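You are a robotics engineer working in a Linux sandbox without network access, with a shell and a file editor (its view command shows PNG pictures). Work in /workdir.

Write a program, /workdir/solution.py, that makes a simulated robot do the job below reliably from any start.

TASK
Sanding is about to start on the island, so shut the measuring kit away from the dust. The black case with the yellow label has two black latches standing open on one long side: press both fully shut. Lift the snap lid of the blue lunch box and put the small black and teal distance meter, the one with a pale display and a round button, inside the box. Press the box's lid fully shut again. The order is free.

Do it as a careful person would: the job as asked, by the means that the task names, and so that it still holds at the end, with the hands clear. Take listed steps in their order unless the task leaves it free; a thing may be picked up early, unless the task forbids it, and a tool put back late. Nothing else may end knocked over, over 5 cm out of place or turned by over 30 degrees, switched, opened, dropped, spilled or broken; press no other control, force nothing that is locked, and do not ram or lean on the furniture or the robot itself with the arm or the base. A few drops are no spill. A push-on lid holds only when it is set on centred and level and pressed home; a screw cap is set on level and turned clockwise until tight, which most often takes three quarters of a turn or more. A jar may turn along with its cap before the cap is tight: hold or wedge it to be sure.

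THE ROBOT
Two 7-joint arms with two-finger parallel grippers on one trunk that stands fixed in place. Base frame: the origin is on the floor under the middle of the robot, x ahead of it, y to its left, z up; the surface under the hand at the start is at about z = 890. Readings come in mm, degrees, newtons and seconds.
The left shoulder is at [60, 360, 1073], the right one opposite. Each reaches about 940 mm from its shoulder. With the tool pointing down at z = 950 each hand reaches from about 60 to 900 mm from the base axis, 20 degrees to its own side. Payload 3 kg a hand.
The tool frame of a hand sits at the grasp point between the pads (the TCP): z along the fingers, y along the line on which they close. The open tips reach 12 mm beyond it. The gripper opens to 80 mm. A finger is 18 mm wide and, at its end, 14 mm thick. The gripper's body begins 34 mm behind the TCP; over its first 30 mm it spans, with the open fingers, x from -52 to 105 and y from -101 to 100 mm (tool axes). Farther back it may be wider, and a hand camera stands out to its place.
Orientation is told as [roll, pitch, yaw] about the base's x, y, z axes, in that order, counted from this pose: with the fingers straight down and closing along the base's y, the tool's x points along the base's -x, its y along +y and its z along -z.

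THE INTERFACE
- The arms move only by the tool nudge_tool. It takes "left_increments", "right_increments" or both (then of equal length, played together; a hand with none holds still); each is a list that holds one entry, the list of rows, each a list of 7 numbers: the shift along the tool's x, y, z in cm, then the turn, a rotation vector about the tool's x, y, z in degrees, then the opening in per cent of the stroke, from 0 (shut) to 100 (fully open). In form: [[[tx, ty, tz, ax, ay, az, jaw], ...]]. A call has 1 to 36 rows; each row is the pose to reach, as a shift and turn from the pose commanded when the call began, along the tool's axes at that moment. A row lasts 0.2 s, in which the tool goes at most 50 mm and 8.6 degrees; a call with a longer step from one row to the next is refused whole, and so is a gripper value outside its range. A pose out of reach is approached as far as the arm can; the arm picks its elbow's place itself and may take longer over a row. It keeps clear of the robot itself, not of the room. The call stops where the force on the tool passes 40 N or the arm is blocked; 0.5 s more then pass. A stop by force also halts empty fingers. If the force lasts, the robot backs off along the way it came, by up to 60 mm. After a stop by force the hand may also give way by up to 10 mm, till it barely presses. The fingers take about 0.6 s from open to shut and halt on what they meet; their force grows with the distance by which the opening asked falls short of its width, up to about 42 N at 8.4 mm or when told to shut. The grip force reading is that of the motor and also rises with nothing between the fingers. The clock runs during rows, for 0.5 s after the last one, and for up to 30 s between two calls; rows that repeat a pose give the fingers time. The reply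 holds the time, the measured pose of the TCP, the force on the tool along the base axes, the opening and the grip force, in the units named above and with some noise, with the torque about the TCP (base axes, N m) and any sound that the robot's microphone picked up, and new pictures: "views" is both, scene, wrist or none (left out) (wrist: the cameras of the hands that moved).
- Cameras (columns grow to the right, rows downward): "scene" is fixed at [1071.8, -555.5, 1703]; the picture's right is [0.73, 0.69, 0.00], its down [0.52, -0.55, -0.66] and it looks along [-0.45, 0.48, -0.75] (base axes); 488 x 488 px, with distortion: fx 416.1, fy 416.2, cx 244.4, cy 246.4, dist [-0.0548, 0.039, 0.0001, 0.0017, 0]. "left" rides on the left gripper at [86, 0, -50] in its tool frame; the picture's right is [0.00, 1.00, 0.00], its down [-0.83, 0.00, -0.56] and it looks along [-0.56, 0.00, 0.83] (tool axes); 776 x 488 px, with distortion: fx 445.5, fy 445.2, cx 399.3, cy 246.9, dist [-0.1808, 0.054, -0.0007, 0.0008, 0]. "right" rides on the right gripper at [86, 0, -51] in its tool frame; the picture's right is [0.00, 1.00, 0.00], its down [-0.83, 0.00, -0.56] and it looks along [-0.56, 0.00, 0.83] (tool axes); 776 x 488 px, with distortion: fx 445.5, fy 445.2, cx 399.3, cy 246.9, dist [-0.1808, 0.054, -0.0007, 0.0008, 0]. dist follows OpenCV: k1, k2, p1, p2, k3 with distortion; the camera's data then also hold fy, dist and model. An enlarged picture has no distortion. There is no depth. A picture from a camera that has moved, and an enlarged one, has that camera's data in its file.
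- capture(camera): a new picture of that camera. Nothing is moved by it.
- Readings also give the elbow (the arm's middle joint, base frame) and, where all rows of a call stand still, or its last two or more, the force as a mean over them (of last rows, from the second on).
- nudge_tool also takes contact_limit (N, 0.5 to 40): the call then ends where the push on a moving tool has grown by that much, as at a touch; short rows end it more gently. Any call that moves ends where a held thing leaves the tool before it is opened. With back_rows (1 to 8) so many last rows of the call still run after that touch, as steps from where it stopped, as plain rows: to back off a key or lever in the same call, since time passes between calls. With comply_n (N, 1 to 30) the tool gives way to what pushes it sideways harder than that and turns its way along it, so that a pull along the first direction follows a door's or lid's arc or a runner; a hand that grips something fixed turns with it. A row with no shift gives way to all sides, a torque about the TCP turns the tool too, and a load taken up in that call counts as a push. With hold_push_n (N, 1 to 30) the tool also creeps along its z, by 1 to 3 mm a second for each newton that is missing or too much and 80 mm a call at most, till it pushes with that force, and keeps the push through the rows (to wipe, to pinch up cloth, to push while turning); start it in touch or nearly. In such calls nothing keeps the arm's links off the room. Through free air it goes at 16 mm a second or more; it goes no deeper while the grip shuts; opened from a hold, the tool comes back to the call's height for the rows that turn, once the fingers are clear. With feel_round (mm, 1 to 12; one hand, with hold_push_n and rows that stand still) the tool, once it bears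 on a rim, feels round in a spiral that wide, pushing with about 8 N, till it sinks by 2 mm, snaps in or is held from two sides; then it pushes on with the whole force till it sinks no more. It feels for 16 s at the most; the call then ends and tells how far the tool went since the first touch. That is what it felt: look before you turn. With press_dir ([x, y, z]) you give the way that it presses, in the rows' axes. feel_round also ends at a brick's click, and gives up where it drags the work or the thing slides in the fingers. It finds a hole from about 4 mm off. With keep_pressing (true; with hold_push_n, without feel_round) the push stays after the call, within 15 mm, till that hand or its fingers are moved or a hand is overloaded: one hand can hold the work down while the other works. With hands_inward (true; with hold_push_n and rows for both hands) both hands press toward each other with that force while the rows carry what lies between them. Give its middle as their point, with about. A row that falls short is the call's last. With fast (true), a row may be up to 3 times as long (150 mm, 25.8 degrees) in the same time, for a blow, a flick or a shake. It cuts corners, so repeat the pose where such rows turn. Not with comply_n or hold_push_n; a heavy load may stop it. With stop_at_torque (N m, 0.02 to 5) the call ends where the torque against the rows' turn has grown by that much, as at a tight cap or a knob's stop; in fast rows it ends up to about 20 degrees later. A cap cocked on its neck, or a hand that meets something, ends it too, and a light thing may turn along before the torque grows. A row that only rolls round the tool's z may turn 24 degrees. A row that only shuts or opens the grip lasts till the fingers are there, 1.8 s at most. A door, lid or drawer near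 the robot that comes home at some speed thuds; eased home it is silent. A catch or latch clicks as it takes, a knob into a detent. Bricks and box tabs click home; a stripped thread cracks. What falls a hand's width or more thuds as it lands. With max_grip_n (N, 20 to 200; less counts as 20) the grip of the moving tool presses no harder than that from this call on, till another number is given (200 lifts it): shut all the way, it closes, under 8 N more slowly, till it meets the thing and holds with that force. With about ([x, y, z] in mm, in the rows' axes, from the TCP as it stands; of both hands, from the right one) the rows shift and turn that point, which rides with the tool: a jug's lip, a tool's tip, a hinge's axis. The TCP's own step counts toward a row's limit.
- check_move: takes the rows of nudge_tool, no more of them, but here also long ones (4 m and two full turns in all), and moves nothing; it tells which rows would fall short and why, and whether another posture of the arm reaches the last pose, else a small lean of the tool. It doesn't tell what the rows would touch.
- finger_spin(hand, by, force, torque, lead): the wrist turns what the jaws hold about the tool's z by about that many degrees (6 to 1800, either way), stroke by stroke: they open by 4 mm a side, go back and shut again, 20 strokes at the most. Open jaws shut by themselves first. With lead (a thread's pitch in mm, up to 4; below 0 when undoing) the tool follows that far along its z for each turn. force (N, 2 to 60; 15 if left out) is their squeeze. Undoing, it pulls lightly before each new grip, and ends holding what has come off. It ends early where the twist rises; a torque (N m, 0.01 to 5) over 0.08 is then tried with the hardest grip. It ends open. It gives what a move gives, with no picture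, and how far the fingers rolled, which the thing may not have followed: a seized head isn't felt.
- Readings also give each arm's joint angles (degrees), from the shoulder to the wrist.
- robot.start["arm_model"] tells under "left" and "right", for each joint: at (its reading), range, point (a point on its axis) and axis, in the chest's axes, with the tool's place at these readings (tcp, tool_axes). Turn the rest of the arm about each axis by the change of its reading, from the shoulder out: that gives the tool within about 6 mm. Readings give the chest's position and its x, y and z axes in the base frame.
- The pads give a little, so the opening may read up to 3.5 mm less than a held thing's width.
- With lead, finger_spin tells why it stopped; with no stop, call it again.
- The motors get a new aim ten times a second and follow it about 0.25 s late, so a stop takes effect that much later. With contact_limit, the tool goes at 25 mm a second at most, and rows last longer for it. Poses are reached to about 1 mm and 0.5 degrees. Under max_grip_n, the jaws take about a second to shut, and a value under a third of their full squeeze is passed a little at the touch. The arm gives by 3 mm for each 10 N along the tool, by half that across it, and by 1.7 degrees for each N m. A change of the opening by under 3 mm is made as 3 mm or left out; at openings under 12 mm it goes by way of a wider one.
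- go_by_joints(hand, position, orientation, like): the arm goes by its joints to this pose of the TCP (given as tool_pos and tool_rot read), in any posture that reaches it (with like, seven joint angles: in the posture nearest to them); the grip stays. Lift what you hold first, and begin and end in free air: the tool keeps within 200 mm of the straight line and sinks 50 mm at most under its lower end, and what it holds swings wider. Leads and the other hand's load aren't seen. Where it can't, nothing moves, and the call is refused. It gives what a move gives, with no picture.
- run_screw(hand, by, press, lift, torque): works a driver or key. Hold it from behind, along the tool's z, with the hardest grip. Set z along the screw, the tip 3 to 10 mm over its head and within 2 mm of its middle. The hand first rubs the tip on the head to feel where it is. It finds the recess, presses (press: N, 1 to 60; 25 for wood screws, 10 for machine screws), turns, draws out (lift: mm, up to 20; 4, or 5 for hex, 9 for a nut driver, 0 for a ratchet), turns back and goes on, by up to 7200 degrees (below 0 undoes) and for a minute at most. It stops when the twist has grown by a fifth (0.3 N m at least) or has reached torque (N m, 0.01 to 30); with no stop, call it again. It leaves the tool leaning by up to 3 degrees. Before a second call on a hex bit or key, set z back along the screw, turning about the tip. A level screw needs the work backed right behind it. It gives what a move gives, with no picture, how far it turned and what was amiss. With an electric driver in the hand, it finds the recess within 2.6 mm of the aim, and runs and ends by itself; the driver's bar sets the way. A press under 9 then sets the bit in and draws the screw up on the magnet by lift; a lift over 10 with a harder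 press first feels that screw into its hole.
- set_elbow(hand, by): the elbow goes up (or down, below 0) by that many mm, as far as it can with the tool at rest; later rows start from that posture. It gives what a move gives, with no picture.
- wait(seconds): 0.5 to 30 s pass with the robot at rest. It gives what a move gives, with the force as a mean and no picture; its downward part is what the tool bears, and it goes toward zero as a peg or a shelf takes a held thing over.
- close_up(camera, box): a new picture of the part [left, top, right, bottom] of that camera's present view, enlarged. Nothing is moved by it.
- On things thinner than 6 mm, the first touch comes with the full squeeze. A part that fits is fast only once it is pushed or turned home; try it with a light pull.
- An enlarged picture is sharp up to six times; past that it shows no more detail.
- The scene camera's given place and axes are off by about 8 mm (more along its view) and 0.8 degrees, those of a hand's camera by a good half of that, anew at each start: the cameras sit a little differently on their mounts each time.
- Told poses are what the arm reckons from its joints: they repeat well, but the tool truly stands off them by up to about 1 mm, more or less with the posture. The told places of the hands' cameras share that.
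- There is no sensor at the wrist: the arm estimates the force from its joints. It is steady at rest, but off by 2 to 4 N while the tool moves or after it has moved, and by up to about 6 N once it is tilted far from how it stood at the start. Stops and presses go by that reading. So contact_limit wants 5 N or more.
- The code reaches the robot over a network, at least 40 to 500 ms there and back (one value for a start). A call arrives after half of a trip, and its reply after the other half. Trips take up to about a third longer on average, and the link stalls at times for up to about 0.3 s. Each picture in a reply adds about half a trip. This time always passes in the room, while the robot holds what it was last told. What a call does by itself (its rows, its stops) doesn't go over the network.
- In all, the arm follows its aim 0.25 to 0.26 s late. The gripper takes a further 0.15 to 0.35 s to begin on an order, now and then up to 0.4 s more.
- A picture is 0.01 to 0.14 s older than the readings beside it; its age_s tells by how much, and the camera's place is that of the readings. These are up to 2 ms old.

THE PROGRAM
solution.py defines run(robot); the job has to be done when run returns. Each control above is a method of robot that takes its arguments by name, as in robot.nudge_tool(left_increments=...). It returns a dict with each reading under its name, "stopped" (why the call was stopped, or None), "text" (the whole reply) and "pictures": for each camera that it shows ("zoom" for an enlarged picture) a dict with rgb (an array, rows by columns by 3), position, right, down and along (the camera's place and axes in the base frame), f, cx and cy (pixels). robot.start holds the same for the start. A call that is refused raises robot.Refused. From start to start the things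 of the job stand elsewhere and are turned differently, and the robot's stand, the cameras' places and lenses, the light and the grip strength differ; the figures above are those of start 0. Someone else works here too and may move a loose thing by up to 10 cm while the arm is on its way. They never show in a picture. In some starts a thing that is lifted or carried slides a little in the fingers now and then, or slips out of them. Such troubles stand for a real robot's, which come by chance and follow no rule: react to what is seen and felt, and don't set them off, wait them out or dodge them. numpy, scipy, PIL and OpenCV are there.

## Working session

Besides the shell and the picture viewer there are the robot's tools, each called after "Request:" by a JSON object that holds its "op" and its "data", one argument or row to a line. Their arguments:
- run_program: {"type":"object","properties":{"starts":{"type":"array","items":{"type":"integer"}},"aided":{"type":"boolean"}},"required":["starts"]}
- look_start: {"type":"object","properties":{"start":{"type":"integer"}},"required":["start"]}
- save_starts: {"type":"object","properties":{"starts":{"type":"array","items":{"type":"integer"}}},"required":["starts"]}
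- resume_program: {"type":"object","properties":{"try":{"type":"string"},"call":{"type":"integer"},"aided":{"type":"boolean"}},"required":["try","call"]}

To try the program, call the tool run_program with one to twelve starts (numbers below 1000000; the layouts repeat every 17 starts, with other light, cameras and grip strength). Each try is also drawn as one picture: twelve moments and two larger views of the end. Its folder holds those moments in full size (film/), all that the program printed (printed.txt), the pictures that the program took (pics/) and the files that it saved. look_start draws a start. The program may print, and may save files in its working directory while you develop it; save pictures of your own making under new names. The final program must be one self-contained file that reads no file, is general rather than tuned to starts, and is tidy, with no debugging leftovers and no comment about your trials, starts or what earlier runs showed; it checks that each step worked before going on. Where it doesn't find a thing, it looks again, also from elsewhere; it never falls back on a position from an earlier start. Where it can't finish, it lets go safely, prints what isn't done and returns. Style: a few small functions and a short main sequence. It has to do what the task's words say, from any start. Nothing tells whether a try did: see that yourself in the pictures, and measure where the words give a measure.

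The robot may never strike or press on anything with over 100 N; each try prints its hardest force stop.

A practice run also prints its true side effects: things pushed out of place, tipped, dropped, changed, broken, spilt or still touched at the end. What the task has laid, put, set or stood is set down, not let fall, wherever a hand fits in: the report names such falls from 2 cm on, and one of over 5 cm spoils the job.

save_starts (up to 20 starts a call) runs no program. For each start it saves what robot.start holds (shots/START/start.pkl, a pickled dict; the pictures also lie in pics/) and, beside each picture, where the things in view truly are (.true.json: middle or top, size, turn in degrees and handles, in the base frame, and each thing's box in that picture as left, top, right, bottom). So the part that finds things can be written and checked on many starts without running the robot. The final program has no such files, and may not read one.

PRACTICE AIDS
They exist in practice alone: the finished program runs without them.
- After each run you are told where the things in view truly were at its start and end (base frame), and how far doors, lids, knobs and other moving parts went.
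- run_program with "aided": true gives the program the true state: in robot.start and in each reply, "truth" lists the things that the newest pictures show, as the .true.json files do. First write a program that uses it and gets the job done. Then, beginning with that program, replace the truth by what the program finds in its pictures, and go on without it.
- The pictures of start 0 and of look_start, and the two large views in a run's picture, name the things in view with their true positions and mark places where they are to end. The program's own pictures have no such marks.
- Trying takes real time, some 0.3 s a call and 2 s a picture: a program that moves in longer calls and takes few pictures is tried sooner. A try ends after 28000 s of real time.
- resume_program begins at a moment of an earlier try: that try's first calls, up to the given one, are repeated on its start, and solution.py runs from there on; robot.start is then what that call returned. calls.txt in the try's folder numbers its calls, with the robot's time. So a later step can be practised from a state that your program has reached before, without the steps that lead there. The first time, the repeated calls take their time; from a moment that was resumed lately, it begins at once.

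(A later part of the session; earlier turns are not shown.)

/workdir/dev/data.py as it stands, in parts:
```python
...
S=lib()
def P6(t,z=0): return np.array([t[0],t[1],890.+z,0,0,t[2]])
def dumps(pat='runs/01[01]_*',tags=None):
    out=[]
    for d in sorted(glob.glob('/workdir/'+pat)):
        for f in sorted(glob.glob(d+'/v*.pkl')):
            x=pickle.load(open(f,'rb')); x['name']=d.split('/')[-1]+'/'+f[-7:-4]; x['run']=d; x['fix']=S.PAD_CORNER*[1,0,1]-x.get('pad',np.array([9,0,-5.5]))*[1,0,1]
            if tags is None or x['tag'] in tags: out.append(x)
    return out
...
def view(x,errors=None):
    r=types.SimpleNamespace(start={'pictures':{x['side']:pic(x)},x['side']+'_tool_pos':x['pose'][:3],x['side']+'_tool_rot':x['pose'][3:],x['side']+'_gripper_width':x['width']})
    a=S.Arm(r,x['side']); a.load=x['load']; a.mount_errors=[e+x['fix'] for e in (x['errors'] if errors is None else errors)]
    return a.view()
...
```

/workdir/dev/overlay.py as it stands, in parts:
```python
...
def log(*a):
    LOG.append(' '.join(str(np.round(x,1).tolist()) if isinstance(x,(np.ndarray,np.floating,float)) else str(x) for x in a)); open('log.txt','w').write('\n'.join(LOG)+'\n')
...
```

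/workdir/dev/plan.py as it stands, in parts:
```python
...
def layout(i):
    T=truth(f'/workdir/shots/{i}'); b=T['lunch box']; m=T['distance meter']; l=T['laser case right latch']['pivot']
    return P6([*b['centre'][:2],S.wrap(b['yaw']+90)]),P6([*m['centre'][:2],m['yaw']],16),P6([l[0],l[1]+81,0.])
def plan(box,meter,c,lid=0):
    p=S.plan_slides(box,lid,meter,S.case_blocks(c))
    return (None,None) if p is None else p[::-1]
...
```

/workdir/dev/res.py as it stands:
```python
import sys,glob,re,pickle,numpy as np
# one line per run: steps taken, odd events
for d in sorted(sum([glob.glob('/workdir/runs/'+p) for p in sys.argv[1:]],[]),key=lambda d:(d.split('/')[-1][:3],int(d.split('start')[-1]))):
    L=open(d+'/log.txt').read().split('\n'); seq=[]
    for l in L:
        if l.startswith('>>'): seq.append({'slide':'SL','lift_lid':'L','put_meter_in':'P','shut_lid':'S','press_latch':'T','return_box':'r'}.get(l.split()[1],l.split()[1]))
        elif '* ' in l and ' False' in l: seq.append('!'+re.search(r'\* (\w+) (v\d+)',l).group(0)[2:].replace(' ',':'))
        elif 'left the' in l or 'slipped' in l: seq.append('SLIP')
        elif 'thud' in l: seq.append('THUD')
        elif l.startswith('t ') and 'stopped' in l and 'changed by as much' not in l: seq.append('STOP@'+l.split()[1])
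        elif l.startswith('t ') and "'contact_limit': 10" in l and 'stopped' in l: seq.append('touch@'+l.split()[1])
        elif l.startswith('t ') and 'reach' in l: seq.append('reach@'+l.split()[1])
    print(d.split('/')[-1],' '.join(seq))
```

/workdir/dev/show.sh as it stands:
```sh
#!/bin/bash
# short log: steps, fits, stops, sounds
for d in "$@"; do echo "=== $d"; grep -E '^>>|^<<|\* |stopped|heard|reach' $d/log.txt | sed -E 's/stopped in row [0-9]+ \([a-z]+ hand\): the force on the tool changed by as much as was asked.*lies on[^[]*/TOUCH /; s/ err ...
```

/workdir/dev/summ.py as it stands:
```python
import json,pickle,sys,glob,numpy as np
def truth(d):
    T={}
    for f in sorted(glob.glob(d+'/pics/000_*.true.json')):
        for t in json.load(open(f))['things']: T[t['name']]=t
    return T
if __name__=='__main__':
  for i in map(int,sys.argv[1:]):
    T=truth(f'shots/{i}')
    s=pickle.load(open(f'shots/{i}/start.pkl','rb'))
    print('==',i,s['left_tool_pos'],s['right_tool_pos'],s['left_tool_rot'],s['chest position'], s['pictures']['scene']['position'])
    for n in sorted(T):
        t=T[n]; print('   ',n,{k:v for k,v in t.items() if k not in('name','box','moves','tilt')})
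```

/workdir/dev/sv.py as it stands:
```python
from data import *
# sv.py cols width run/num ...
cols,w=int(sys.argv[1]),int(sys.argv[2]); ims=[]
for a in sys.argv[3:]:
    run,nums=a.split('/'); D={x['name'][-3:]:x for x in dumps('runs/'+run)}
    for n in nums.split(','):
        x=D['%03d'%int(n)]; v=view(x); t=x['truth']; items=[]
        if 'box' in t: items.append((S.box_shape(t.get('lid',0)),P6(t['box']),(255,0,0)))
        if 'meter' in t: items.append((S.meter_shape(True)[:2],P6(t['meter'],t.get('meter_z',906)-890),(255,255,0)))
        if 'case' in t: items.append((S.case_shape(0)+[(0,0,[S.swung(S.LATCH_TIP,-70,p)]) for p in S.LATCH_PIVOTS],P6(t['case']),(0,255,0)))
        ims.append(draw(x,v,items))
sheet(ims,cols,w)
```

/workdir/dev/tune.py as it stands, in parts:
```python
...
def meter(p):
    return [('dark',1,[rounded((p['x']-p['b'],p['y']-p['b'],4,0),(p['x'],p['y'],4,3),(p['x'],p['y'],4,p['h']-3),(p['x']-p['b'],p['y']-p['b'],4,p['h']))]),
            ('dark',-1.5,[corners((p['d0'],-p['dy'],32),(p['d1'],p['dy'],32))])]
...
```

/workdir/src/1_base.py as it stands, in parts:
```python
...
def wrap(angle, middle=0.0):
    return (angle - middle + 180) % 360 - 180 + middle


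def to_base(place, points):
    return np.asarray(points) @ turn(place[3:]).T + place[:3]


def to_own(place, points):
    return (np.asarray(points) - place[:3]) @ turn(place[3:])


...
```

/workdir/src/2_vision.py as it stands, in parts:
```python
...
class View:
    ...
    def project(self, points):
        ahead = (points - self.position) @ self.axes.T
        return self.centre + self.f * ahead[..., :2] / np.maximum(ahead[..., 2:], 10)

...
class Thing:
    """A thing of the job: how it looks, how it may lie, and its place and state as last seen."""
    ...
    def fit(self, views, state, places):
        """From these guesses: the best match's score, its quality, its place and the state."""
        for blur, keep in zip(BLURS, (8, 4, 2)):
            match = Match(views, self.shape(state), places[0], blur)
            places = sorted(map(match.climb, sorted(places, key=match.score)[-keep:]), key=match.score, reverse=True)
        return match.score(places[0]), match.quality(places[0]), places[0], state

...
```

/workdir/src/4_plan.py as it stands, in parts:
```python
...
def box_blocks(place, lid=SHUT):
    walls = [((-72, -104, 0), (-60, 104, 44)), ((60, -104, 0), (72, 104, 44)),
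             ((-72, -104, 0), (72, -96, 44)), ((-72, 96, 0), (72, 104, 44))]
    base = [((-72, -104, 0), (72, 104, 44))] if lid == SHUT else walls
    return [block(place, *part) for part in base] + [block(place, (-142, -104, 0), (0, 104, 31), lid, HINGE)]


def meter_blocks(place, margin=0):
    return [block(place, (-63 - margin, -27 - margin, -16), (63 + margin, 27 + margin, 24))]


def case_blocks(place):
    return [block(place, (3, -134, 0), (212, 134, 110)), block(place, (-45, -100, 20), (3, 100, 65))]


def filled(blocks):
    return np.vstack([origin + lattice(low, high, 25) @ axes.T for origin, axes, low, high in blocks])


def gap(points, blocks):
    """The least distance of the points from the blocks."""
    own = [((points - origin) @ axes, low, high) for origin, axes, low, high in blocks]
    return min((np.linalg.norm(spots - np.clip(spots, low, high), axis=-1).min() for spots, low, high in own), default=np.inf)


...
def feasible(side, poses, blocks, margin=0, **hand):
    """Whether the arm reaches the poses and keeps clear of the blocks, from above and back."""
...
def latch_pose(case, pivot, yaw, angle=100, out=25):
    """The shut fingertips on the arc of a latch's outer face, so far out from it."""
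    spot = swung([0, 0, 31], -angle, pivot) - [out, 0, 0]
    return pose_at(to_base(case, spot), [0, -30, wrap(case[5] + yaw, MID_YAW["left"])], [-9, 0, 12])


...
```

Request:
{"op": "run_program", "data": {
  "starts": [100,101,102,103,104,105,106,107,108],
  "aided": true
}}

```text
start 100: the program ran to its end; ended at 258 s after 93 calls; force stops 0; side effects: none; picture: runs/028_start100/film.png
truly, at the start (base frame, mm): laser case left latch middle [673.0, 171.0, 942.0], turned to 70.0 degrees (shut 0.0, open 70.0); laser case right latch middle [673.0, 9.0, 942.0], turned to 70.0 degrees (shut 0.0, open 70.0); lunch box lid middle [640.0, -333.0, 957.0], turned to -0.0 degrees (shut 0.0, open 105.0); distance meter middle [707.0, -126.0, 906.0], turned 46.0 degrees; lunch box middle [639.0, -330.0, 911.0], turned 23.0 degrees; laser case lid middle [800.0, 90.0, 986.0], turned to -0.0 degrees (shut 0.0, open 105.0)
truly, at the end (base frame, mm): laser case left latch middle [693.0, 171.0, 956.0], turned to 0.0 degrees (shut 0.0, open 70.0); laser case right latch middle [692.0, 9.0, 956.0], turned to 0.1 degrees (shut 0.0, open 70.0); lunch box lid middle [639.0, -337.0, 957.0], turned to -0.0 degrees (shut 0.0, open 105.0); lunch box middle [638.0, -334.0, 911.0], turned 23.0 degrees
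truly, parts that move: laser case left latch turns from 0 (shut) to 70 (open) degrees: 70 at the start, 0 to 70 on the way, 0 at the end; laser case right latch turns from 0 (shut) to 70 (open) degrees: 70 at the start, 0.1 to 70 on the way, 0.1 at the end; lunch box lid turns from 0 (shut) to 105 (open) degrees: -0 at the start, -0 to 105 on the way, -0 at the end; laser case lid turns from 0 (shut) to 105 (open) degrees: -0 at the start, -0 to -0 on the way, -0 at the end; distance meter measure button slides from 0 (shut) to 4 (open) mm: -0 at the start, -0 to -0 on the way, -0 at the end; third gable blank hole mark slides from 0 (shut) to 9 (open) mm: 0 at the start, 0 to 0 on the way, 0 at the end; second gable blank hole mark slides from 0 (shut) to 9 (open) mm: 0 at the start, 0 to 0 on the way, 0 at the end

start 101: the program ran to its end; ended at 213 s after 78 calls; force stops 0; side effects: none; picture: runs/028_start101/film.png
truly, at the start (base frame, mm): laser case left latch middle [673.0, 171.0, 942.0], turned to 70.0 degrees (shut 0.0, open 70.0); laser case right latch middle [673.0, 9.0, 942.0], turned to 70.0 degrees (shut 0.0, open 70.0); lunch box lid middle [664.0, -397.0, 957.0], turned to -0.0 degrees (shut 0.0, open 105.0); distance meter middle [664.0, -194.0, 906.0], turned -56.0 degrees; lunch box middle [665.0, -399.0, 911.0], turned -156.0 degrees; laser case lid middle [800.0, 90.0, 986.0], turned to -0.0 degrees (shut 0.0, open 105.0); distance meter measure button middle [681.0, -219.0, 926.0], slid to -0.0 (shut 0.0, open 4.0)
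truly, at the end (base frame, mm): laser case left latch middle [693.0, 171.0, 956.0], turned to 0.0 degrees (shut 0.0, open 70.0); laser case right latch middle [693.0, 9.0, 956.0], turned to 0.1 degrees (shut 0.0, open 70.0); lunch box lid middle [663.0, -394.0, 957.0], turned to -0.0 degrees (shut 0.0, open 105.0); lunch box middle [664.0, -396.0, 911.0], turned -156.0 degrees
truly, parts that move: laser case left latch turns from 0 (shut) to 70 (open) degrees: 70 at the start, 0 to 70 on the way, 0 at the end; laser case right latch turns from 0 (shut) to 70 (open) degrees: 70 at the start, 0.1 to 70 on the way, 0.1 at the end; lunch box lid turns from 0 (shut) to 105 (open) degrees: -0 at the start, -0 to 105 on the way, -0 at the end; laser case lid turns from 0 (shut) to 105 (open) degrees: -0 at the start, -0 to -0 on the way, -0 at the end; distance meter measure button slides from 0 (shut) to 4 (open) mm: -0 at the start, -0 to -0 on the way, -0 at the end; third gable blank hole mark slides from 0 (shut) to 9 (open) mm: 0 at the start, 0 to 0 on the way, 0 at the end; first island cupboard left door turns from 0 (shut) to 88 (open) degrees: 0 at the start, 0 to 0 on the way, 0 at the end; second gable blank hole mark slides from 0 (shut) to 9 (open) mm: 0 at the start, 0 to 0 on the way, 0 at the end

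start 102: the program ran to its end; ended at 272 s after 116 calls; force stops 0; side effects: none; picture: runs/028_start102/film.png
truly, at the start (base frame, mm): laser case left latch middle [723.0, 221.0, 942.0], turned to 70.0 degrees (shut 0.0, open 70.0); laser case right latch middle [723.0, 59.0, 942.0], turned to 70.0 degrees (shut 0.0, open 70.0); lunch box lid middle [770.0, -325.0, 957.0], turned to -0.0 degrees (shut 0.0, open 105.0); distance meter middle [685.0, -104.0, 906.0], turned 66.0 degrees; lunch box middle [773.0, -325.0, 911.0], turned -88.0 degrees; laser case lid middle [850.0, 140.0, 986.0], turned to -0.0 degrees (shut 0.0, open 105.0); distance meter measure button middle [697.0, -77.0, 926.0], slid to -0.0 (shut 0.0, open 4.0); laser case middle [836.0, 140.0, 922.0], turned -90.0 degrees
truly, at the end (base frame, mm): laser case left latch middle [743.0, 221.0, 956.0], turned to 0.0 degrees (shut 0.0, open 70.0); laser case right latch middle [743.0, 59.0, 956.0], turned to 0.1 degrees (shut 0.0, open 70.0); lunch box lid middle [842.0, -257.0, 957.0], turned to -0.0 degrees (shut 0.0, open 105.0); lunch box middle [845.0, -257.0, 911.0], turned -89.0 degrees
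truly, parts that move: laser case left latch turns from 0 (shut) to 70 (open) degrees: 70 at the start, 0 to 70 on the way, 0 at the end; laser case right latch turns from 0 (shut) to 70 (open) degrees: 70 at the start, 0.1 to 70 on the way, 0.1 at the end; lunch box lid turns from 0 (shut) to 105 (open) degrees: -0 at the start, -0 to 105 on the way, -0 at the end; laser case lid turns from 0 (shut) to 105 (open) degrees: -0 at the start, -0 to -0 on the way, -0 at the end; distance meter measure button slides from 0 (shut) to 4 (open) mm: -0 at the start, -0 to -0 on the way, -0 at the end; third gable blank hole mark slides from 0 (shut) to 9 (open) mm: 0 at the start, 0 to 0 on the way, 0 at the end; yellow tape measure hook slides from 0 (shut) to 75 (open) mm: -0 at the start, -0 to -0 on the way, -0 at the end; first island cupboard left door turns from 0 (shut) to 88 (open) degrees: 0 at the start, 0 to 0 on the way, 0 at the end

start 103: the program ran to its end; ended at 195 s after 79 calls; force stops 0; side effects: none; picture: runs/028_start103/film.png
truly, at the start (base frame, mm): laser case left latch middle [673.0, 221.0, 942.0], turned to 70.0 degrees (shut 0.0, open 70.0); laser case right latch middle [673.0, 59.0, 942.0], turned to 70.0 degrees (shut 0.0, open 70.0); lunch box lid middle [699.0, -317.0, 957.0], turned to -0.0 degrees (shut 0.0, open 105.0); distance meter middle [623.0, -119.0, 906.0], turned 110.0 degrees; lunch box middle [699.0, -320.0, 911.0], turned 170.0 degrees; laser case lid middle [800.0, 140.0, 986.0], turned to -0.0 degrees (shut 0.0, open 105.0); distance meter measure button middle [613.0, -91.0, 926.0], slid to -0.0 (shut 0.0, open 4.0); laser case middle [786.0, 140.0, 922.0], turned -90.0 degrees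; cup hinge middle [803.0, -532.0, 902.0], turned 174.0 degrees
truly, at the end (base frame, mm): laser case left latch middle [693.0, 221.0, 956.0], turned to 0.0 degrees (shut 0.0, open 70.0); laser case right latch middle [693.0, 59.0, 956.0], turned to 0.1 degrees (shut 0.0, open 70.0); lunch box lid middle [701.0, -318.0, 957.0], turned to -0.0 degrees (shut 0.0, open 105.0); lunch box middle [700.0, -321.0, 911.0], turned 170.0 degrees
truly, parts that move: laser case left latch turns from 0 (shut) to 70 (open) degrees: 70 at the start, 0 to 70 on the way, 0 at the end; laser case right latch turns from 0 (shut) to 70 (open) degrees: 70 at the start, 0.1 to 70 on the way, 0.1 at the end; lunch box lid turns from 0 (shut) to 105 (open) degrees: -0 at the start, -0 to 105 on the way, -0 at the end; laser case lid turns from 0 (shut) to 105 (open) degrees: -0 at the start, -0 to -0 on the way, -0 at the end; distance meter measure button slides from 0 (shut) to 4 (open) mm: -0 at the start, -0 to -0 on the way, -0 at the end; third gable blank hole mark slides from 0 (shut) to 9 (open) mm: 0 at the start, 0 to 0 on the way, 0 at the end; first island cupboard left door turns from 0 (shut) to 88 (open) degrees: 0 at the start, 0 to 0 on the way, 0 at the end; second gable blank hole mark slides from 0 (shut) to 9 (open) mm: 0 at the start, 0 to 0 on the way, 0 at the end

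start 104: the program ran to its end; ended at 190 s after 77 calls; force stops 0; side effects: none; picture: runs/028_start104/film.png
truly, at the start (base frame, mm): laser case left latch middle [673.0, 171.0, 942.0], turned to 70.0 degrees (shut 0.0, open 70.0); laser case right latch middle [673.0, 9.0, 942.0], turned to 70.0 degrees (shut 0.0, open 70.0); lunch box lid middle [624.0, -409.0, 957.0], turned to -0.0 degrees (shut 0.0, open 105.0); distance meter middle [604.0, -104.0, 906.0], turned 82.0 degrees; lunch box middle [624.0, -412.0, 911.0], turned 174.0 degrees; distance meter measure button middle [608.0, -74.0, 926.0], slid to -0.0 (shut 0.0, open 4.0); laser case lid middle [800.0, 90.0, 986.0], turned to -0.0 degrees (shut 0.0, open 105.0)
truly, at the end (base frame, mm): laser case left latch middle [693.0, 171.0, 956.0], turned to 0.0 degrees (shut 0.0, open 70.0); laser case right latch middle [693.0, 9.0, 956.0], turned to 0.1 degrees (shut 0.0, open 70.0); lunch box lid middle [624.0, -409.0, 957.0], turned to -0.0 degrees (shut 0.0, open 105.0); lunch box middle [624.0, -412.0, 911.0], turned 174.0 degrees
truly, parts that move: laser case left latch turns from 0 (shut) to 70 (open) degrees: 70 at the start, 0 to 70 on the way, 0 at the end; laser case right latch turns from 0 (shut) to 70 (open) degrees: 70 at the start, 0.1 to 70 on the way, 0.1 at the end; lunch box lid turns from 0 (shut) to 105 (open) degrees: -0 at the start, -0 to 105 on the way, -0 at the end; distance meter measure button slides from 0 (shut) to 4 (open) mm: -0 at the start, -0 to -0 on the way, -0 at the end; laser case lid turns from 0 (shut) to 105 (open) degrees: -0 at the start, -0 to -0 on the way, -0 at the end; third gable blank hole mark slides from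 0 (shut) to 9 (open) mm: 0 at the start, 0 to 0 on the way, 0 at the end; first island cupboard left door turns from 0 (shut) to 88 (open) degrees: 0 at the start, 0 to 0 on the way, 0 at the end; second gable blank hole mark slides from 0 (shut) to 9 (open) mm: 0 at the start, 0 to 0 on the way, 0 at the end

start 105: the program ran to its end; ended at 206 s after 78 calls; force stops 0; side effects: none; picture: runs/028_start105/film.png
truly, at the start (base frame, mm): laser case left latch middle [673.0, 221.0, 942.0], turned to 70.0 degrees (shut 0.0, open 70.0); laser case right latch middle [673.0, 59.0, 942.0], turned to 70.0 degrees (shut 0.0, open 70.0); lunch box lid middle [776.0, -341.0, 957.0], turned to -0.0 degrees (shut 0.0, open 105.0); distance meter middle [592.0, -226.0, 906.0], turned 165.0 degrees; lunch box middle [779.0, -341.0, 911.0], turned -97.0 degrees; laser case lid middle [800.0, 140.0, 986.0], turned to -0.0 degrees (shut 0.0, open 105.0); distance meter measure button middle [563.0, -218.0, 926.0], slid to -0.0 (shut 0.0, open 4.0); laser case middle [786.0, 140.0, 922.0], turned -90.0 degrees
truly, at the end (base frame, mm): laser case left latch middle [693.0, 221.0, 956.0], turned to 0.0 degrees (shut 0.0, open 70.0); laser case right latch middle [693.0, 59.0, 956.0], turned to 0.1 degrees (shut 0.0, open 70.0); lunch box lid middle [775.0, -342.0, 957.0], turned to -0.0 degrees (shut 0.0, open 105.0); lunch box middle [777.0, -342.0, 911.0], turned -98.0 degrees
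truly, parts that move: laser case left latch turns from 0 (shut) to 70 (open) degrees: 70 at the start, 0 to 70 on the way, 0 at the end; laser case right latch turns from 0 (shut) to 70 (open) degrees: 70 at the start, 0.1 to 70 on the way, 0.1 at the end; lunch box lid turns from 0 (shut) to 105 (open) degrees: -0 at the start, -0 to 105 on the way, -0 at the end; laser case lid turns from 0 (shut) to 105 (open) degrees: -0 at the start, -0 to -0 on the way, -0 at the end; distance meter measure button slides from 0 (shut) to 4 (open) mm: -0 at the start, -0 to -0 on the way, -0 at the end; third gable blank hole mark slides from 0 (shut) to 9 (open) mm: 0 at the start, 0 to 0 on the way, 0 at the end; first island cupboard left door turns from 0 (shut) to 88 (open) degrees: 0 at the start, 0 to 0 on the way, 0 at the end; yellow tape measure hook slides from 0 (shut) to 75 (open) mm: -0 at the start, -0 to -0 on the way, -0 at the end

start 106: the program ran to its end; ended at 257 s after 91 calls; force stops 0; side effects: none; picture: runs/028_start106/film.png
truly, at the start (base frame, mm): laser case left latch middle [673.0, 171.0, 942.0], turned to 70.0 degrees (shut 0.0, open 70.0); laser case right latch middle [673.0, 9.0, 942.0], turned to 70.0 degrees (shut 0.0, open 70.0); lunch box lid middle [658.0, -357.0, 957.0], turned to -0.0 degrees (shut 0.0, open 105.0); distance meter middle [763.0, -171.0, 906.0], turned -11.0 degrees; lunch box middle [661.0, -357.0, 911.0], turned -87.0 degrees; distance meter measure button middle [792.0, -177.0, 926.0], slid to -0.0 (shut 0.0, open 4.0); laser case lid middle [800.0, 90.0, 986.0], turned to -0.0 degrees (shut 0.0, open 105.0)
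truly, at the end (base frame, mm): laser case left latch middle [693.0, 171.0, 956.0], turned to 0.0 degrees (shut 0.0, open 70.0); laser case right latch middle [693.0, 9.0, 956.0], turned to 0.1 degrees (shut 0.0, open 70.0); lunch box lid middle [658.0, -356.0, 957.0], turned to -0.0 degrees (shut 0.0, open 105.0); lunch box middle [661.0, -356.0, 911.0], turned -87.0 degrees
truly, parts that move: laser case left latch turns from 0 (shut) to 70 (open) degrees: 70 at the start, 0 to 70 on the way, 0 at the end; laser case right latch turns from 0 (shut) to 70 (open) degrees: 70 at the start, 0.1 to 70 on the way, 0.1 at the end; lunch box lid turns from 0 (shut) to 105 (open) degrees: -0 at the start, -0 to 105 on the way, -0 at the end; distance meter measure button slides from 0 (shut) to 4 (open) mm: -0 at the start, -0 to -0 on the way, -0 at the end; laser case lid turns from 0 (shut) to 105 (open) degrees: -0 at the start, -0 to -0 on the way, -0 at the end; third gable blank hole mark slides from 0 (shut) to 9 (open) mm: 0 at the start, 0 to 0 on the way, 0 at the end; first island cupboard left door turns from 0 (shut) to 88 (open) degrees: 0 at the start, 0 to 0 on the way, 0 at the end; yellow tape measure hook slides from 0 (shut) to 75 (open) mm: -0 at the start, -0 to -0 on the way, -0 at the end

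start 107: the program ran to its end; ended at 217 s after 92 calls; force stops 0; side effects: none; picture: runs/028_start107/film.png
truly, at the start (base frame, mm): laser case left latch middle [673.0, 271.0, 942.0], turned to 70.0 degrees (shut 0.0, open 70.0); laser case right latch middle [673.0, 109.0, 942.0], turned to 70.0 degrees (shut 0.0, open 70.0); lunch box lid middle [793.0, -187.0, 957.0], turned to -0.0 degrees (shut 0.0, open 105.0); distance meter middle [613.0, -215.0, 906.0], turned 18.0 degrees; lunch box middle [796.0, -188.0, 911.0], turned -108.0 degrees; laser case lid middle [800.0, 190.0, 986.0], turned to -0.0 degrees (shut 0.0, open 105.0); distance meter measure button middle [641.0, -206.0, 926.0], slid to -0.0 (shut 0.0, open 4.0); laser case middle [786.0, 190.0, 922.0], turned -90.0 degrees
truly, at the end (base frame, mm): laser case left latch middle [693.0, 271.0, 956.0], turned to 0.0 degrees (shut 0.0, open 70.0); laser case right latch middle [693.0, 109.0, 956.0], turned to 0.1 degrees (shut 0.0, open 70.0); lunch box lid middle [794.0, -188.0, 957.0], turned to -0.0 degrees (shut 0.0, open 105.0); lunch box middle [797.0, -189.0, 911.0], turned -107.0 degrees
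truly, parts that move: laser case left latch turns from 0 (shut) to 70 (open) degrees: 70 at the start, 0 to 70 on the way, 0 at the end; laser case right latch turns from 0 (shut) to 70 (open) degrees: 70 at the start, 0.1 to 70 on the way, 0.1 at the end; lunch box lid turns from 0 (shut) to 105 (open) degrees: -0 at the start, -0 to 105 on the way, -0 at the end; laser case lid turns from 0 (shut) to 105 (open) degrees: -0 at the start, -0 to -0 on the way, -0 at the end; distance meter measure button slides from 0 (shut) to 4 (open) mm: -0 at the start, -0 to -0 on the way, -0 at the end; third gable blank hole mark slides from 0 (shut) to 9 (open) mm: 0 at the start, 0 to 0 on the way, 0 at the end; yellow tape measure hook slides from 0 (shut) to 75 (open) mm: -0 at the start, -0 to -0 on the way, -0 at the end; first island cupboard left door turns from 0 (shut) to 88 (open) degrees: 0 at the start, 0 to 0 on the way, 0 at the end

start 108: the program ran to its end; ended at 189 s after 77 calls; force stops 0; side effects: none; picture: runs/028_start108/film.png
truly, at the start (base frame, mm): laser case left latch middle [723.0, 221.0, 942.0], turned to 70.0 degrees (shut 0.0, open 70.0); laser case right latch middle [723.0, 59.0, 942.0], turned to 70.0 degrees (shut 0.0, open 70.0); lunch box lid middle [735.0, -260.0, 957.0], turned to -0.0 degrees (shut 0.0, open 105.0); distance meter middle [625.0, -26.0, 906.0], turned -32.0 degrees; lunch box middle [737.0, -258.0, 911.0], turned -34.0 degrees; laser case lid middle [850.0, 140.0, 986.0], turned to -0.0 degrees (shut 0.0, open 105.0); distance meter measure button middle [651.0, -42.0, 926.0], slid to -0.0 (shut 0.0, open 4.0); laser case middle [836.0, 140.0, 922.0], turned -90.0 degrees
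truly, at the end (base frame, mm): laser case left latch middle [743.0, 221.0, 956.0], turned to 0.0 degrees (shut 0.0, open 70.0); laser case right latch middle [743.0, 59.0, 956.0], turned to 0.1 degrees (shut 0.0, open 70.0); lunch box lid middle [735.0, -262.0, 957.0], turned to -0.0 degrees (shut 0.0, open 105.0); lunch box middle [736.0, -260.0, 911.0], turned -34.0 degrees
truly, parts that move: laser case left latch turns from 0 (shut) to 70 (open) degrees: 70 at the start, 0 to 70 on the way, 0 at the end; laser case right latch turns from 0 (shut) to 70 (open) degrees: 70 at the start, 0.1 to 70 on the way, 0.1 at the end; lunch box lid turns from 0 (shut) to 105 (open) degrees: -0 at the start, -0 to 105 on the way, -0 at the end; laser case lid turns from 0 (shut) to 105 (open) degrees: -0 at the start, -0 to -0 on the way, -0 at the end; distance meter measure button slides from 0 (shut) to 4 (open) mm: -0 at the start, -0 to -0 on the way, -0 at the end; third gable blank hole mark slides from 0 (shut) to 9 (open) mm: 0 at the start, 0 to 0 on the way, 0 at the end; first island cupboard left door turns from 0 (shut) to 88 (open) degrees: 0 at the start, 0 to 0 on the way, 0 at the end; second gable blank hole mark slides from 0 (shut) to 9 (open) mm: 0 at the start, 0 to 0 on the way, 0 at the end
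```

```bash
cd /workdir && cat >> dev/res.py <<'EOF'
    import ast
    V=[ast.literal_eval(l[l.index('{'):]) for l in L if l.startswith('   view')]; k=[v for v in V if v.get('lid',0)>100 and 'meter' in v]
    if k:
        v=k[-1]; a=np.radians(v['box'][2]); d=np.array(v['meter'][:2])-v['box'][:2]
        print('      meter in box',np.round([d@[np.cos(a),np.sin(a)],d@[-np.sin(a),np.cos(a)]]),v['meter_z'],v['meter_tilt'],'maxF',max(np.linalg.norm(ast.literal_eval(re.search(r' F (\[.*?\])',l).group(1))) for l in L if l.startswith('t ')).round())
EOF
python dev/res.py '028_*'; W=170 dev/show.sh runs/028_start102 | head -50
```

```text
028_start100 SL L P S r T T
      meter in box [-5.  1.] 910.0 0 maxF 6.0
028_start101 L P S r T T
      meter in box [-5.  0.] 910.0 0 maxF 4.0
028_start102 L !stays:v8 SL L P S r SL T T
      meter in box [ -5. -14.] 910.0 0 maxF 6.0
028_start103 L P S r T T
      meter in box [-5.  0.] 910.0 0 maxF 4.0
028_start104 L P S r T T
      meter in box [-6.  0.] 910.0 0 maxF 3.0
028_start105 L P S r T T
      meter in box [-4. -1.] 910.0 0 maxF 4.0
028_start106 SL L P S r T T
      meter in box [-8. -1.] 910.0 0 maxF 7.0
028_start107 SL L P S r T T
      meter in box [-4. -2.] 910.0 0 maxF 4.0
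028_start108 L P S r T T
      meter in box [-5. -6.] 910.0 0 maxF 5.0
=== runs/028_start102
   * spot v1 case True [741.7, 143.4, 890.0, 0.0, 0.0, 360.0] None ERR [-1.3, 3.4, 0.0] [(60.7, 0.82, None), (12.1, 0.24, None), (7.7, 0.11, None)]
   * spot v2 box True [772.0, -323.5, 890.0, 0.0, 0.0, 182.1] 0 ERR [-0.9, 1.5, -179.9] [(34.2, 0.82, 0), (23.5, 0.47, 105)]
   * spot v3 meter True [685.7, -100.5, 906.0, 0.0, 0.0, 64.9] True ERR [3.5, 0.7, -1.1] [(24.2, 0.42, '16/0/0'), (24.1, 0.42, '16/0/0')]
   * spot v4 case True [742.7, 140.9, 890.0, 0.0, 0.0, 0.3] None ERR [-0.3, 0.9, 0.3] [(65.0, 0.8, None), (63.7, 0.79, None)]
   * spot v5 box True [772.6, -324.2, 890.0, 0.0, 0.0, 2.1] 0 ERR [-0.4, 0.8, 0.1] [(36.4, 0.91, 0), (36.4, 0.91, 0), (16.1, 0.3, 105), (16.0, 0.3, 105)]
   * spot v6 meter True [683.6, -103.3, 906.0, 0.0, 0.0, 65.2] True ERR [0.1, 1.6, -0.8] [(21.6, 0.42, '16/0/0'), (21.4, 0.41, '16/0/0'), (21.3, 0.41, '16/0/0')]
>> lift_lid []
   * confirm v7 box True [772.6, -324.7, 890.0, 0.0, 0.0, 2.1] 0 ERR [-0.4, 0.3, 0.1] [(30.9, 0.83, 0)]
   * stays v8 box False ERR [-74.8, -62.8, -0.9] 0.0
   * spot v9 box True [843.7, -256.9, 890.0, 0.0, 0.0, 362.6] 0 ERR [-0.2, 1.1, -0.5] [(30.6, 0.84, 0), (30.5, 0.84, 0), (13.4, 0.29, 105), (11.4, 0.23, 105)]
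   * spot v10 box True [843.1, -257.8, 890.0, 0.0, 0.0, 2.7] 0 ERR [-0.8, 0.3, -0.3] [(36.5, 0.91, 0), (36.4, 0.91, 0), (15.8, 0.3, 105), (15.7, 0.3, 105)]
   * spot v11 meter True [684.9, -103.6, 906.0, 0.0, 0.0, 65.7] True ERR [0.3, 0.3, -0.3] [(21.1, 0.41, '16/0/0'), (21.0, 0.4, '16/0/0'), (20.9, 0.4, '16/0/0')]
>> slide ['box', [-30.0, 0.0, 0.0]]
   * confirm v12 box True [841.6, -257.7, 890.0, 0.0, 0.0, 2.6] 0 ERR [-2.3, 0.5, -0.4] [(18.3, 0.84, 0)]
t 57.8 r n 9 aim [844.7, -257.3, 969.7, 0.0, -25.0, 7.4] F [0.9, -1.4, 0.6] w 80.0 0.1 {'contact_limit': 6} stopped in row 7 (right hand): the force on the tool changed b
   * spot v13 box True [812.1, -256.9, 890.0, 0.0, 0.0, 2.7] 0 ERR [0.1, 0.1, -0.3] [(36.5, 0.91, 0), (36.5, 0.91, 0), (16.1, 0.3, 105), (12.3, 0.24, 105)]
   * spot v14 meter True [683.7, -102.8, 906.0, 0.0, 0.0, 64.2] True ERR [0.6, 1.7, -1.8] [(20.5, 0.4, '16/0/0'), (20.4, 0.4, '16/0/0'), (19.9, 0.39, '16/0/0')]
>> lift_lid []
   * confirm v15 box True [811.6, -256.9, 890.0, 0.0, 0.0, 2.7] 0 ERR [-0.4, 0.1, -0.3] [(30.5, 0.82, 0)]
   * stays v16 box True ERR [-0.4, 0.1, -0.3] 0.6
   * spot v17 box True [814.4, -256.4, 890.0, 0.0, 0.0, 3.0] 105 ERR [1.5, 1.6, 0.0] [(40.1, 0.76, 105), (40.0, 0.76, 105), (18.2, 0.4, 0), (17.8, 0.45, 0)]
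   * spot v18 meter True [683.0, -102.9, 906.0, 0.0, 0.0, 66.2] True ERR [0.2, 2.3, 0.2] [(21.1, 0.41, '16/0/0'), (20.9, 0.4, '16/0/0'), (20.7, 0.4, '16/0/0')]
>> put_meter_in []
   * confirm v19 meter True [684.8, -104.1, 906.0, 0.0, 0.0, 66.1] True ERR [-0.2, 0.1, 0.1] [(22.3, 0.53, '16/0/0')]
   * confirm v20 meter True [685.4, -103.6, 906.0, 0.0, 0.0, 65.8] True ERR [0.5, -0.2, -0.2] [(20.7, 0.53, '16/0/0')]
t 131.4 r n 9 aim [807.6, -241.7, 908.0, -0.1, 0.2, 93.1] F [-0.3, 0.9, -1.1] w 54.9 29.3 {'contact_limit': 6} stopped in row 7 (right hand): the force on the tool change
   * spot v21 box True [814.1, -256.6, 890.0, 0.0, 0.0, 3.1] 105 ERR [1.2, 1.3, 0.2] [(40.7, 0.78, 105), (40.6, 0.78, 105), (18.0, 0.45, 0), (17.9, 0.45, 0)]
   * spot v22 meter True [809.3, -272.2, 906.0, 0.0, 0.0, 92.8] True ERR [-0.2, -0.3, -0.2] [(28.9, 0.53, '16/0/0'), (28.8, 0.53, '16/0/0'), (28.8, 0.53, '16/0/0')]
   * spot v23 meter True [808.3, -272.1, 906.0, 0.0, 0.0, 92.4] True ERR [-0.0, 0.7, -0.6] [(36.5, 0.66, '16/0/0'), (36.5, 0.66, '16/0/0'), (36.5, 0.66, '16/0/0')]
>> shut_lid []
   * confirm v24 box True [812.9, -256.0, 890.0, 0.0, 0.0, 3.1] 105 ERR [-0.0, 2.0, 0.2] [(29.3, 0.85, 105)]
t 164.9 r n 13 aim [747.7, -259.6, 987.5, -35.0, 0.0, 93.2] F [0.6, 1.7, 0.2] w 80.0 0.1   ['heard: click']
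   * spot v25 box True [813.9, -257.4, 890.0, 0.0, 0.0, 2.2] 0 ERR [-0.1, 0.6, -0.8] [(36.5, 0.91, 0), (36.4, 0.91, 0), (15.9, 0.3, 105), (15.8, 0.3, 105)]
t 179.7 r n 15 aim [768.9, -259.2, 967.0, 0.0, 0.0, 92.2] F [3.1, -0.1, -1.1] w 0.0 22.8 {'contact_limit': 15} stopped in row 15 (right hand): the force on the tool chang
<< shut_lid True
   * spot v26 box True [813.8, -257.4, 890.0, 0.0, 0.0, 2.1] 0 ERR [-1.2, 0.6, -0.9] [(37.0, 0.92, 0), (37.0, 0.92, 0), (16.2, 0.31, 105), (16.1, 0.31, 105)]
>> return_box []
>> slide ['box', [30.0, -0.0, -0.0]]
   * confirm v27 box True [813.5, -256.9, 890.0, 0.0, 0.0, 3.3] 0 ERR [-1.4, 1.2, 0.3] [(18.3, 0.85, 0)]
t 199.0 r n 10 aim [816.6, -256.5, 969.7, 0.0, -25.0, 7.7] F [-0.3, 0.1, 0.1] w 80.0 0.1 {'contact_limit': 6} stopped in row 7 (right hand): the force on the tool changed
   * spot v28 box True [844.5, -257.4, 890.0, 0.0, 0.0, 0.9] 0 ERR [-0.5, -0.4, -0.1] [(36.4, 0.91, 0), (36.4, 0.91, 0), (15.8, 0.3, 105), (15.7, 0.3, 105)]
   * spot v29 case True [742.5, 141.1, 890.0, 0.0, 0.0, 0.3] None ERR [-0.5, 1.1, 0.3] [(66.1, 0.81, None), (66.0, 0.82, None)]
>> press_latch [[0.0, 81.0, 45.0]]
   * confirm v30 case True [742.0, 139.6, 890.0, 0.0, 0.0, 1.4] None ERR [-1.0, -0.4, 1.3] [(53.0, 0.71, None)]
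t 236.9 l n 2 aim [722.3, 220.1, 971.9, 0.0, -30.0, 1.3] F [-1.6, -1.0, 0.0] w 0.0 22.5   ['heard: click']
<< press_latch True
   * spot v31 case True [742.4, 140.5, 890.0, 0.0, 0.0, 0.9] None ERR [-0.6, 0.5, 0.9] [(66.8, 0.82, None), (66.7, 0.81, None)]
   * latch_share -0.2
>> press_latch [[0.0, -81.0, 45.0]]
```

```bash
cd /workdir && python - <<'EOF'
import glob,re,ast
n=0;bad=[]
for d in sorted(glob.glob('runs/02[0-8]_*')):
    for l in open(d+'/log.txt'):
        m=re.search(r'\* (spot|confirm) (v\d+) distance meter True .*? (True|None) ERR (\[.*?\]) (.*)',l)
        if m:
            e=ast.literal_eval(m.group(4)); n+=1
            if abs(e[2])>90 and abs(e[0])<10 and abs(e[1])<10: bad.append((d[5:],m.group(1),m.group(2),e,m.group(5)[:70]))
print(n,len(bad))
for b in bad: print(b)
EOF
```

```text
508 4
('022_start12', 'spot', 'v20', [-3.1, 3.4, 175.4], '[(14.5, 0.25, None), (14.4, 0.25, None), (8.6, 0.28, None)]')
('022_start14', 'spot', 'v15', [-0.2, -2.2, -179.1], '[(3.8, 0.24, None), (3.8, 0.24, None), (3.8, 0.24, None), (3.8, 0.23, ')
('025_start1', 'spot', 'v19', [-4.8, -5.0, -178.1], "[(18.3, 0.3, '32/-45/0'), (18.3, 0.3, '32/-45/0'), (18.2, 0.3, '32/-45")
('026_start9', 'spot', 'v5', [-1.6, 4.0, 178.3], "[(19.7, 0.4, '16/0/0')]")
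```

```bash
cd /workdir && grep -E "\* (spot|confirm) v[1-9] dist" runs/026_start9/log.txt | cut -c1-200; cd dev; python sv.py 2 800 026_start9/3,5,6,7
```

```text
   * spot v2 distance meter False None None ERR  [(9.9, 0.14, '16/0/0')]
   * spot v5 distance meter True [546.3, 110.3, 906.0, 0.0, 0.0, 165.3] True ERR [-1.6, 4.0, 178.3] [(19.7, 0.4, '16/0/0')]
   * spot v6 distance meter True [545.2, 104.2, 906.0, 0.0, 0.0, -14.7] True ERR [-1.3, -2.2, -1.7] [(23.5, 0.47, '16/0/0'), (23.0, 0.46, '16/0/0'), (23.0, 0.46, '16/0/0'), (22.7, 0.46, '16/0/0')]
```

View /workdir/dev/m.png

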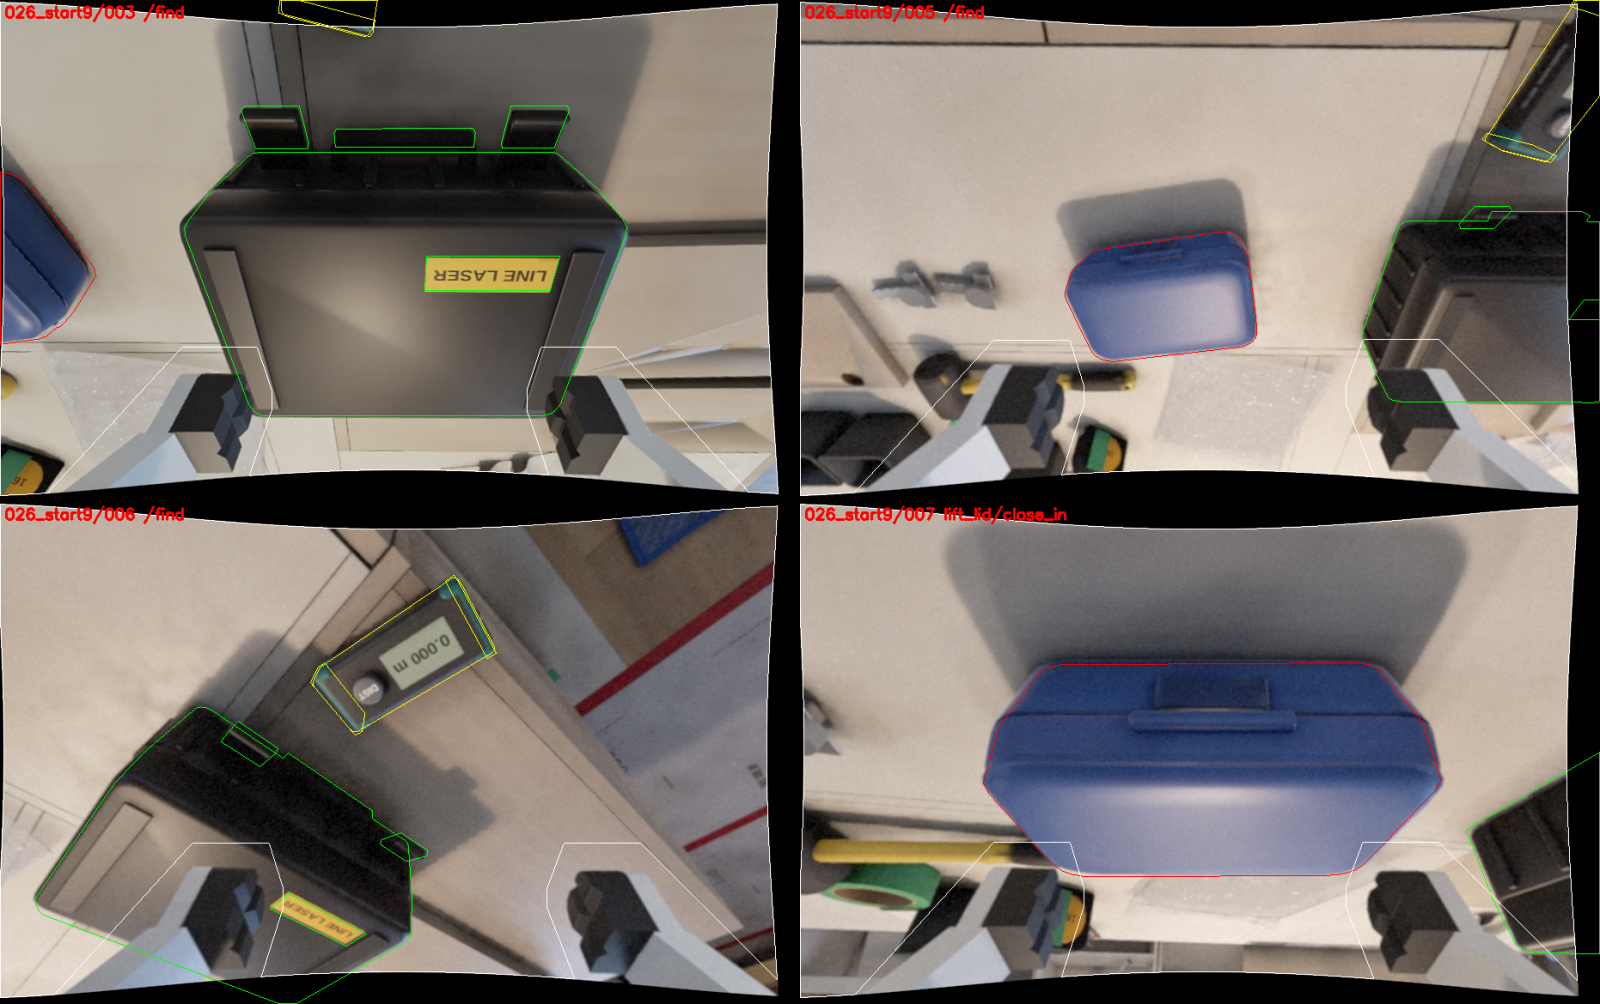

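```bash
cd /workdir/dev && cat > d5.py <<'EOF'
from data import *
from multiprocessing import Pool
cv2.setNumThreads(1)
def one(x):
    t=x['truth']
    if 'box' not in t or abs(t.get('lid',9))>1 or x['side']!='right': return None
    p=P6(t['box']); v=view(x); u=v.project(S.to_base(p,[0,0,40]))
    if abs(np.sin(np.radians(x['pose'][5]-p[5])))<.99 or abs(u[0]-480)>170: return None
    T=S.Thing('m',S.box_shape,None,0,0,0,0); a=T.fit([v],0,[p]); b=T.fit([v],0,[p+[0,0,0,0,0,180]])
    return x['name'],round(a[0]-b[0],2),round(a[0],1),round(a[1],2),round(b[1],2),S.to_own(p,a[2][:3])[:2].round(1).tolist(),round(S.wrap(a[2][5]-p[5]),1),S.to_own(p,v.position)[:2].round().tolist()
D=[x for x in dumps('runs/02[0-8]_*') if x['tag'] in('/find',)]
R=[r for r in Pool(2).map(one,D) if r]
print(len(R),np.percentile([r[1] for r in R],[0,5,25,50,75,100]))
for r in sorted(R,key=lambda r:r[1])[:12]: print(r)
E=np.array([r[5]+[r[6]] for r in R]); print(E.mean(0),E.std(0),np.abs(E).max(0))
EOF
OMP_NUM_THREADS=1 python d5.py
```

```text
118 [3.52  5.667 6.54  6.83  6.94  7.31 ]
('027_start2/019', np.float64(3.52), np.float64(34.5), np.float64(0.88), np.float64(0.78), [-0.7, 0.5], np.float64(0.1), [-66.0, -172.0])
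('027_start16/025', np.float64(5.31), np.float64(35.5), np.float64(0.89), np.float64(0.75), [0.3, 1.5], np.float64(-0.3), [-71.0, -176.0])
('022_start5/004', np.float64(5.35), np.float64(31.6), np.float64(0.8), np.float64(0.66), [-0.1, -4.3], np.float64(-0.4), [-77.0, -176.0])
('021_start5/004', np.float64(5.54), np.float64(31.9), np.float64(0.81), np.float64(0.66), [0.1, -4.4], np.float64(-0.6), [-78.0, -176.0])
('027_start16/005', np.float64(5.64), np.float64(36.0), np.float64(0.9), np.float64(0.76), [-0.2, 2.0], np.float64(-0.2), [-72.0, -173.0])
('022_start5/007', np.float64(5.65), np.float64(32.1), np.float64(0.82), np.float64(0.66), [0.7, -3.2], np.float64(-0.6), [-73.0, -175.0])
('022_start16/017', np.float64(5.67), np.float64(35.8), np.float64(0.9), np.float64(0.75), [0.3, 1.7], np.float64(-0.3), [-71.0, -176.0])
('022_start16/004', np.float64(5.74), np.float64(35.5), np.float64(0.89), np.float64(0.75), [-0.2, 2.0], np.float64(0.0), [-71.0, -173.0])
('021_start5/014', np.float64(5.76), np.float64(31.9), np.float64(0.81), np.float64(0.66), [-0.0, -3.5], np.float64(-0.2), [-74.0, -173.0])
('022_start5/022', np.float64(5.86), np.float64(32.3), np.float64(0.82), np.float64(0.67), [0.5, -4.0], np.float64(-0.8), [-73.0, -172.0])
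('023_start16/016', np.float64(5.9), np.float64(35.7), np.float64(0.9), np.float64(0.75), [0.5, 2.0], np.float64(-1.1), [-74.0, -173.0])
('023_start16/004', np.float64(5.98), np.float64(35.8), np.float64(0.9), np.float64(0.75), [-0.0, 2.0], np.float64(-0.2), [-72.0, -173.0])
[ 0.04067797 -0.16694915 -0.15254237] [1.55466696 1.75170885 0.47043288] [3.7 4.5 1.2]
```

```bash
cd /workdir/dev && cat > plan2.py <<'EOF'
from plan import *
from multiprocessing import Pool
def one(k):
    rng=np.random.default_rng(k); box,meter,c=layout(k%17); which=rng.choice(3,p=[.45,.45,.1])
    while True:
        a=rng.uniform(0,7); d=np.r_[rng.uniform(40,100)*np.array([np.cos(a),np.sin(a)]),0,0,0,rng.uniform(-15,15)]
        P=[box.copy(),meter.copy(),c.copy()]; P[which]+=d
        B=[S.box_blocks(P[0]),S.meter_blocks(P[1]),S.case_blocks(P[2])]
        if all(S.gap(S.filled(B[which]),B[j])>8 for j in range(3) if j!=which) and P[1][0]>535: break
    t=time.time(); bs,ms=plan(*P); out=[k,k%17,('box','meter','case')[which],d[[0,1,5]].round().tolist(),None if bs is None else bs[:2].tolist(),None if ms is None else ms[:2].tolist(),P[0][[0,1,5]].round().tolist(),P[1][[0,1,5]].round().tolist()]
    ok=bs is not None and ms is not None; case=S.case_blocks(P[2])
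    ly=[[y for y in(0,-20,20,-35,35) if S.feasible('left',[S.latch_pose(P[2],p,y),S.latch_pose(P[2],p,y,0,0)],S.box_blocks(P[0]),jaw=0)][:1] for p in S.LATCH_PIVOTS]
    return ok and all(ly),out+[ly,round(time.time()-t,1)]
if __name__=='__main__':
  R=Pool(2).map(one,range(340),4)
  print('fail',sum(not r[0] for r in R),'box slid',sum(bool(r[1][4] and any(r[1][4])) for r in R),'meter slid',sum(bool(r[1][5] and any(r[1][5])) for r in R),'tmax',max(r[1][-1] for r in R))
  for ok,o in R:
    if not ok: print(o)
  print('box shifts',np.percentile([np.hypot(*o[4]) for _,o in R if o[4] and any(o[4])],[10,50,90,100]))
EOF
time OMP_NUM_THREADS=1 python plan2.py
```

```text
fail 1 box slid 21 meter slid 64 tmax 24.0
[4, 4, 'case', [-89.0, -42.0, -13.0], None, None, [661.0, -357.0, 3.0], [763.0, -171.0, -11.0], [[0], [0]], 24.0]
box shifts [ 15.  45.  60. 105.]
real	1m26.938s
user	2m25.535s
sys	0m25.022s
```

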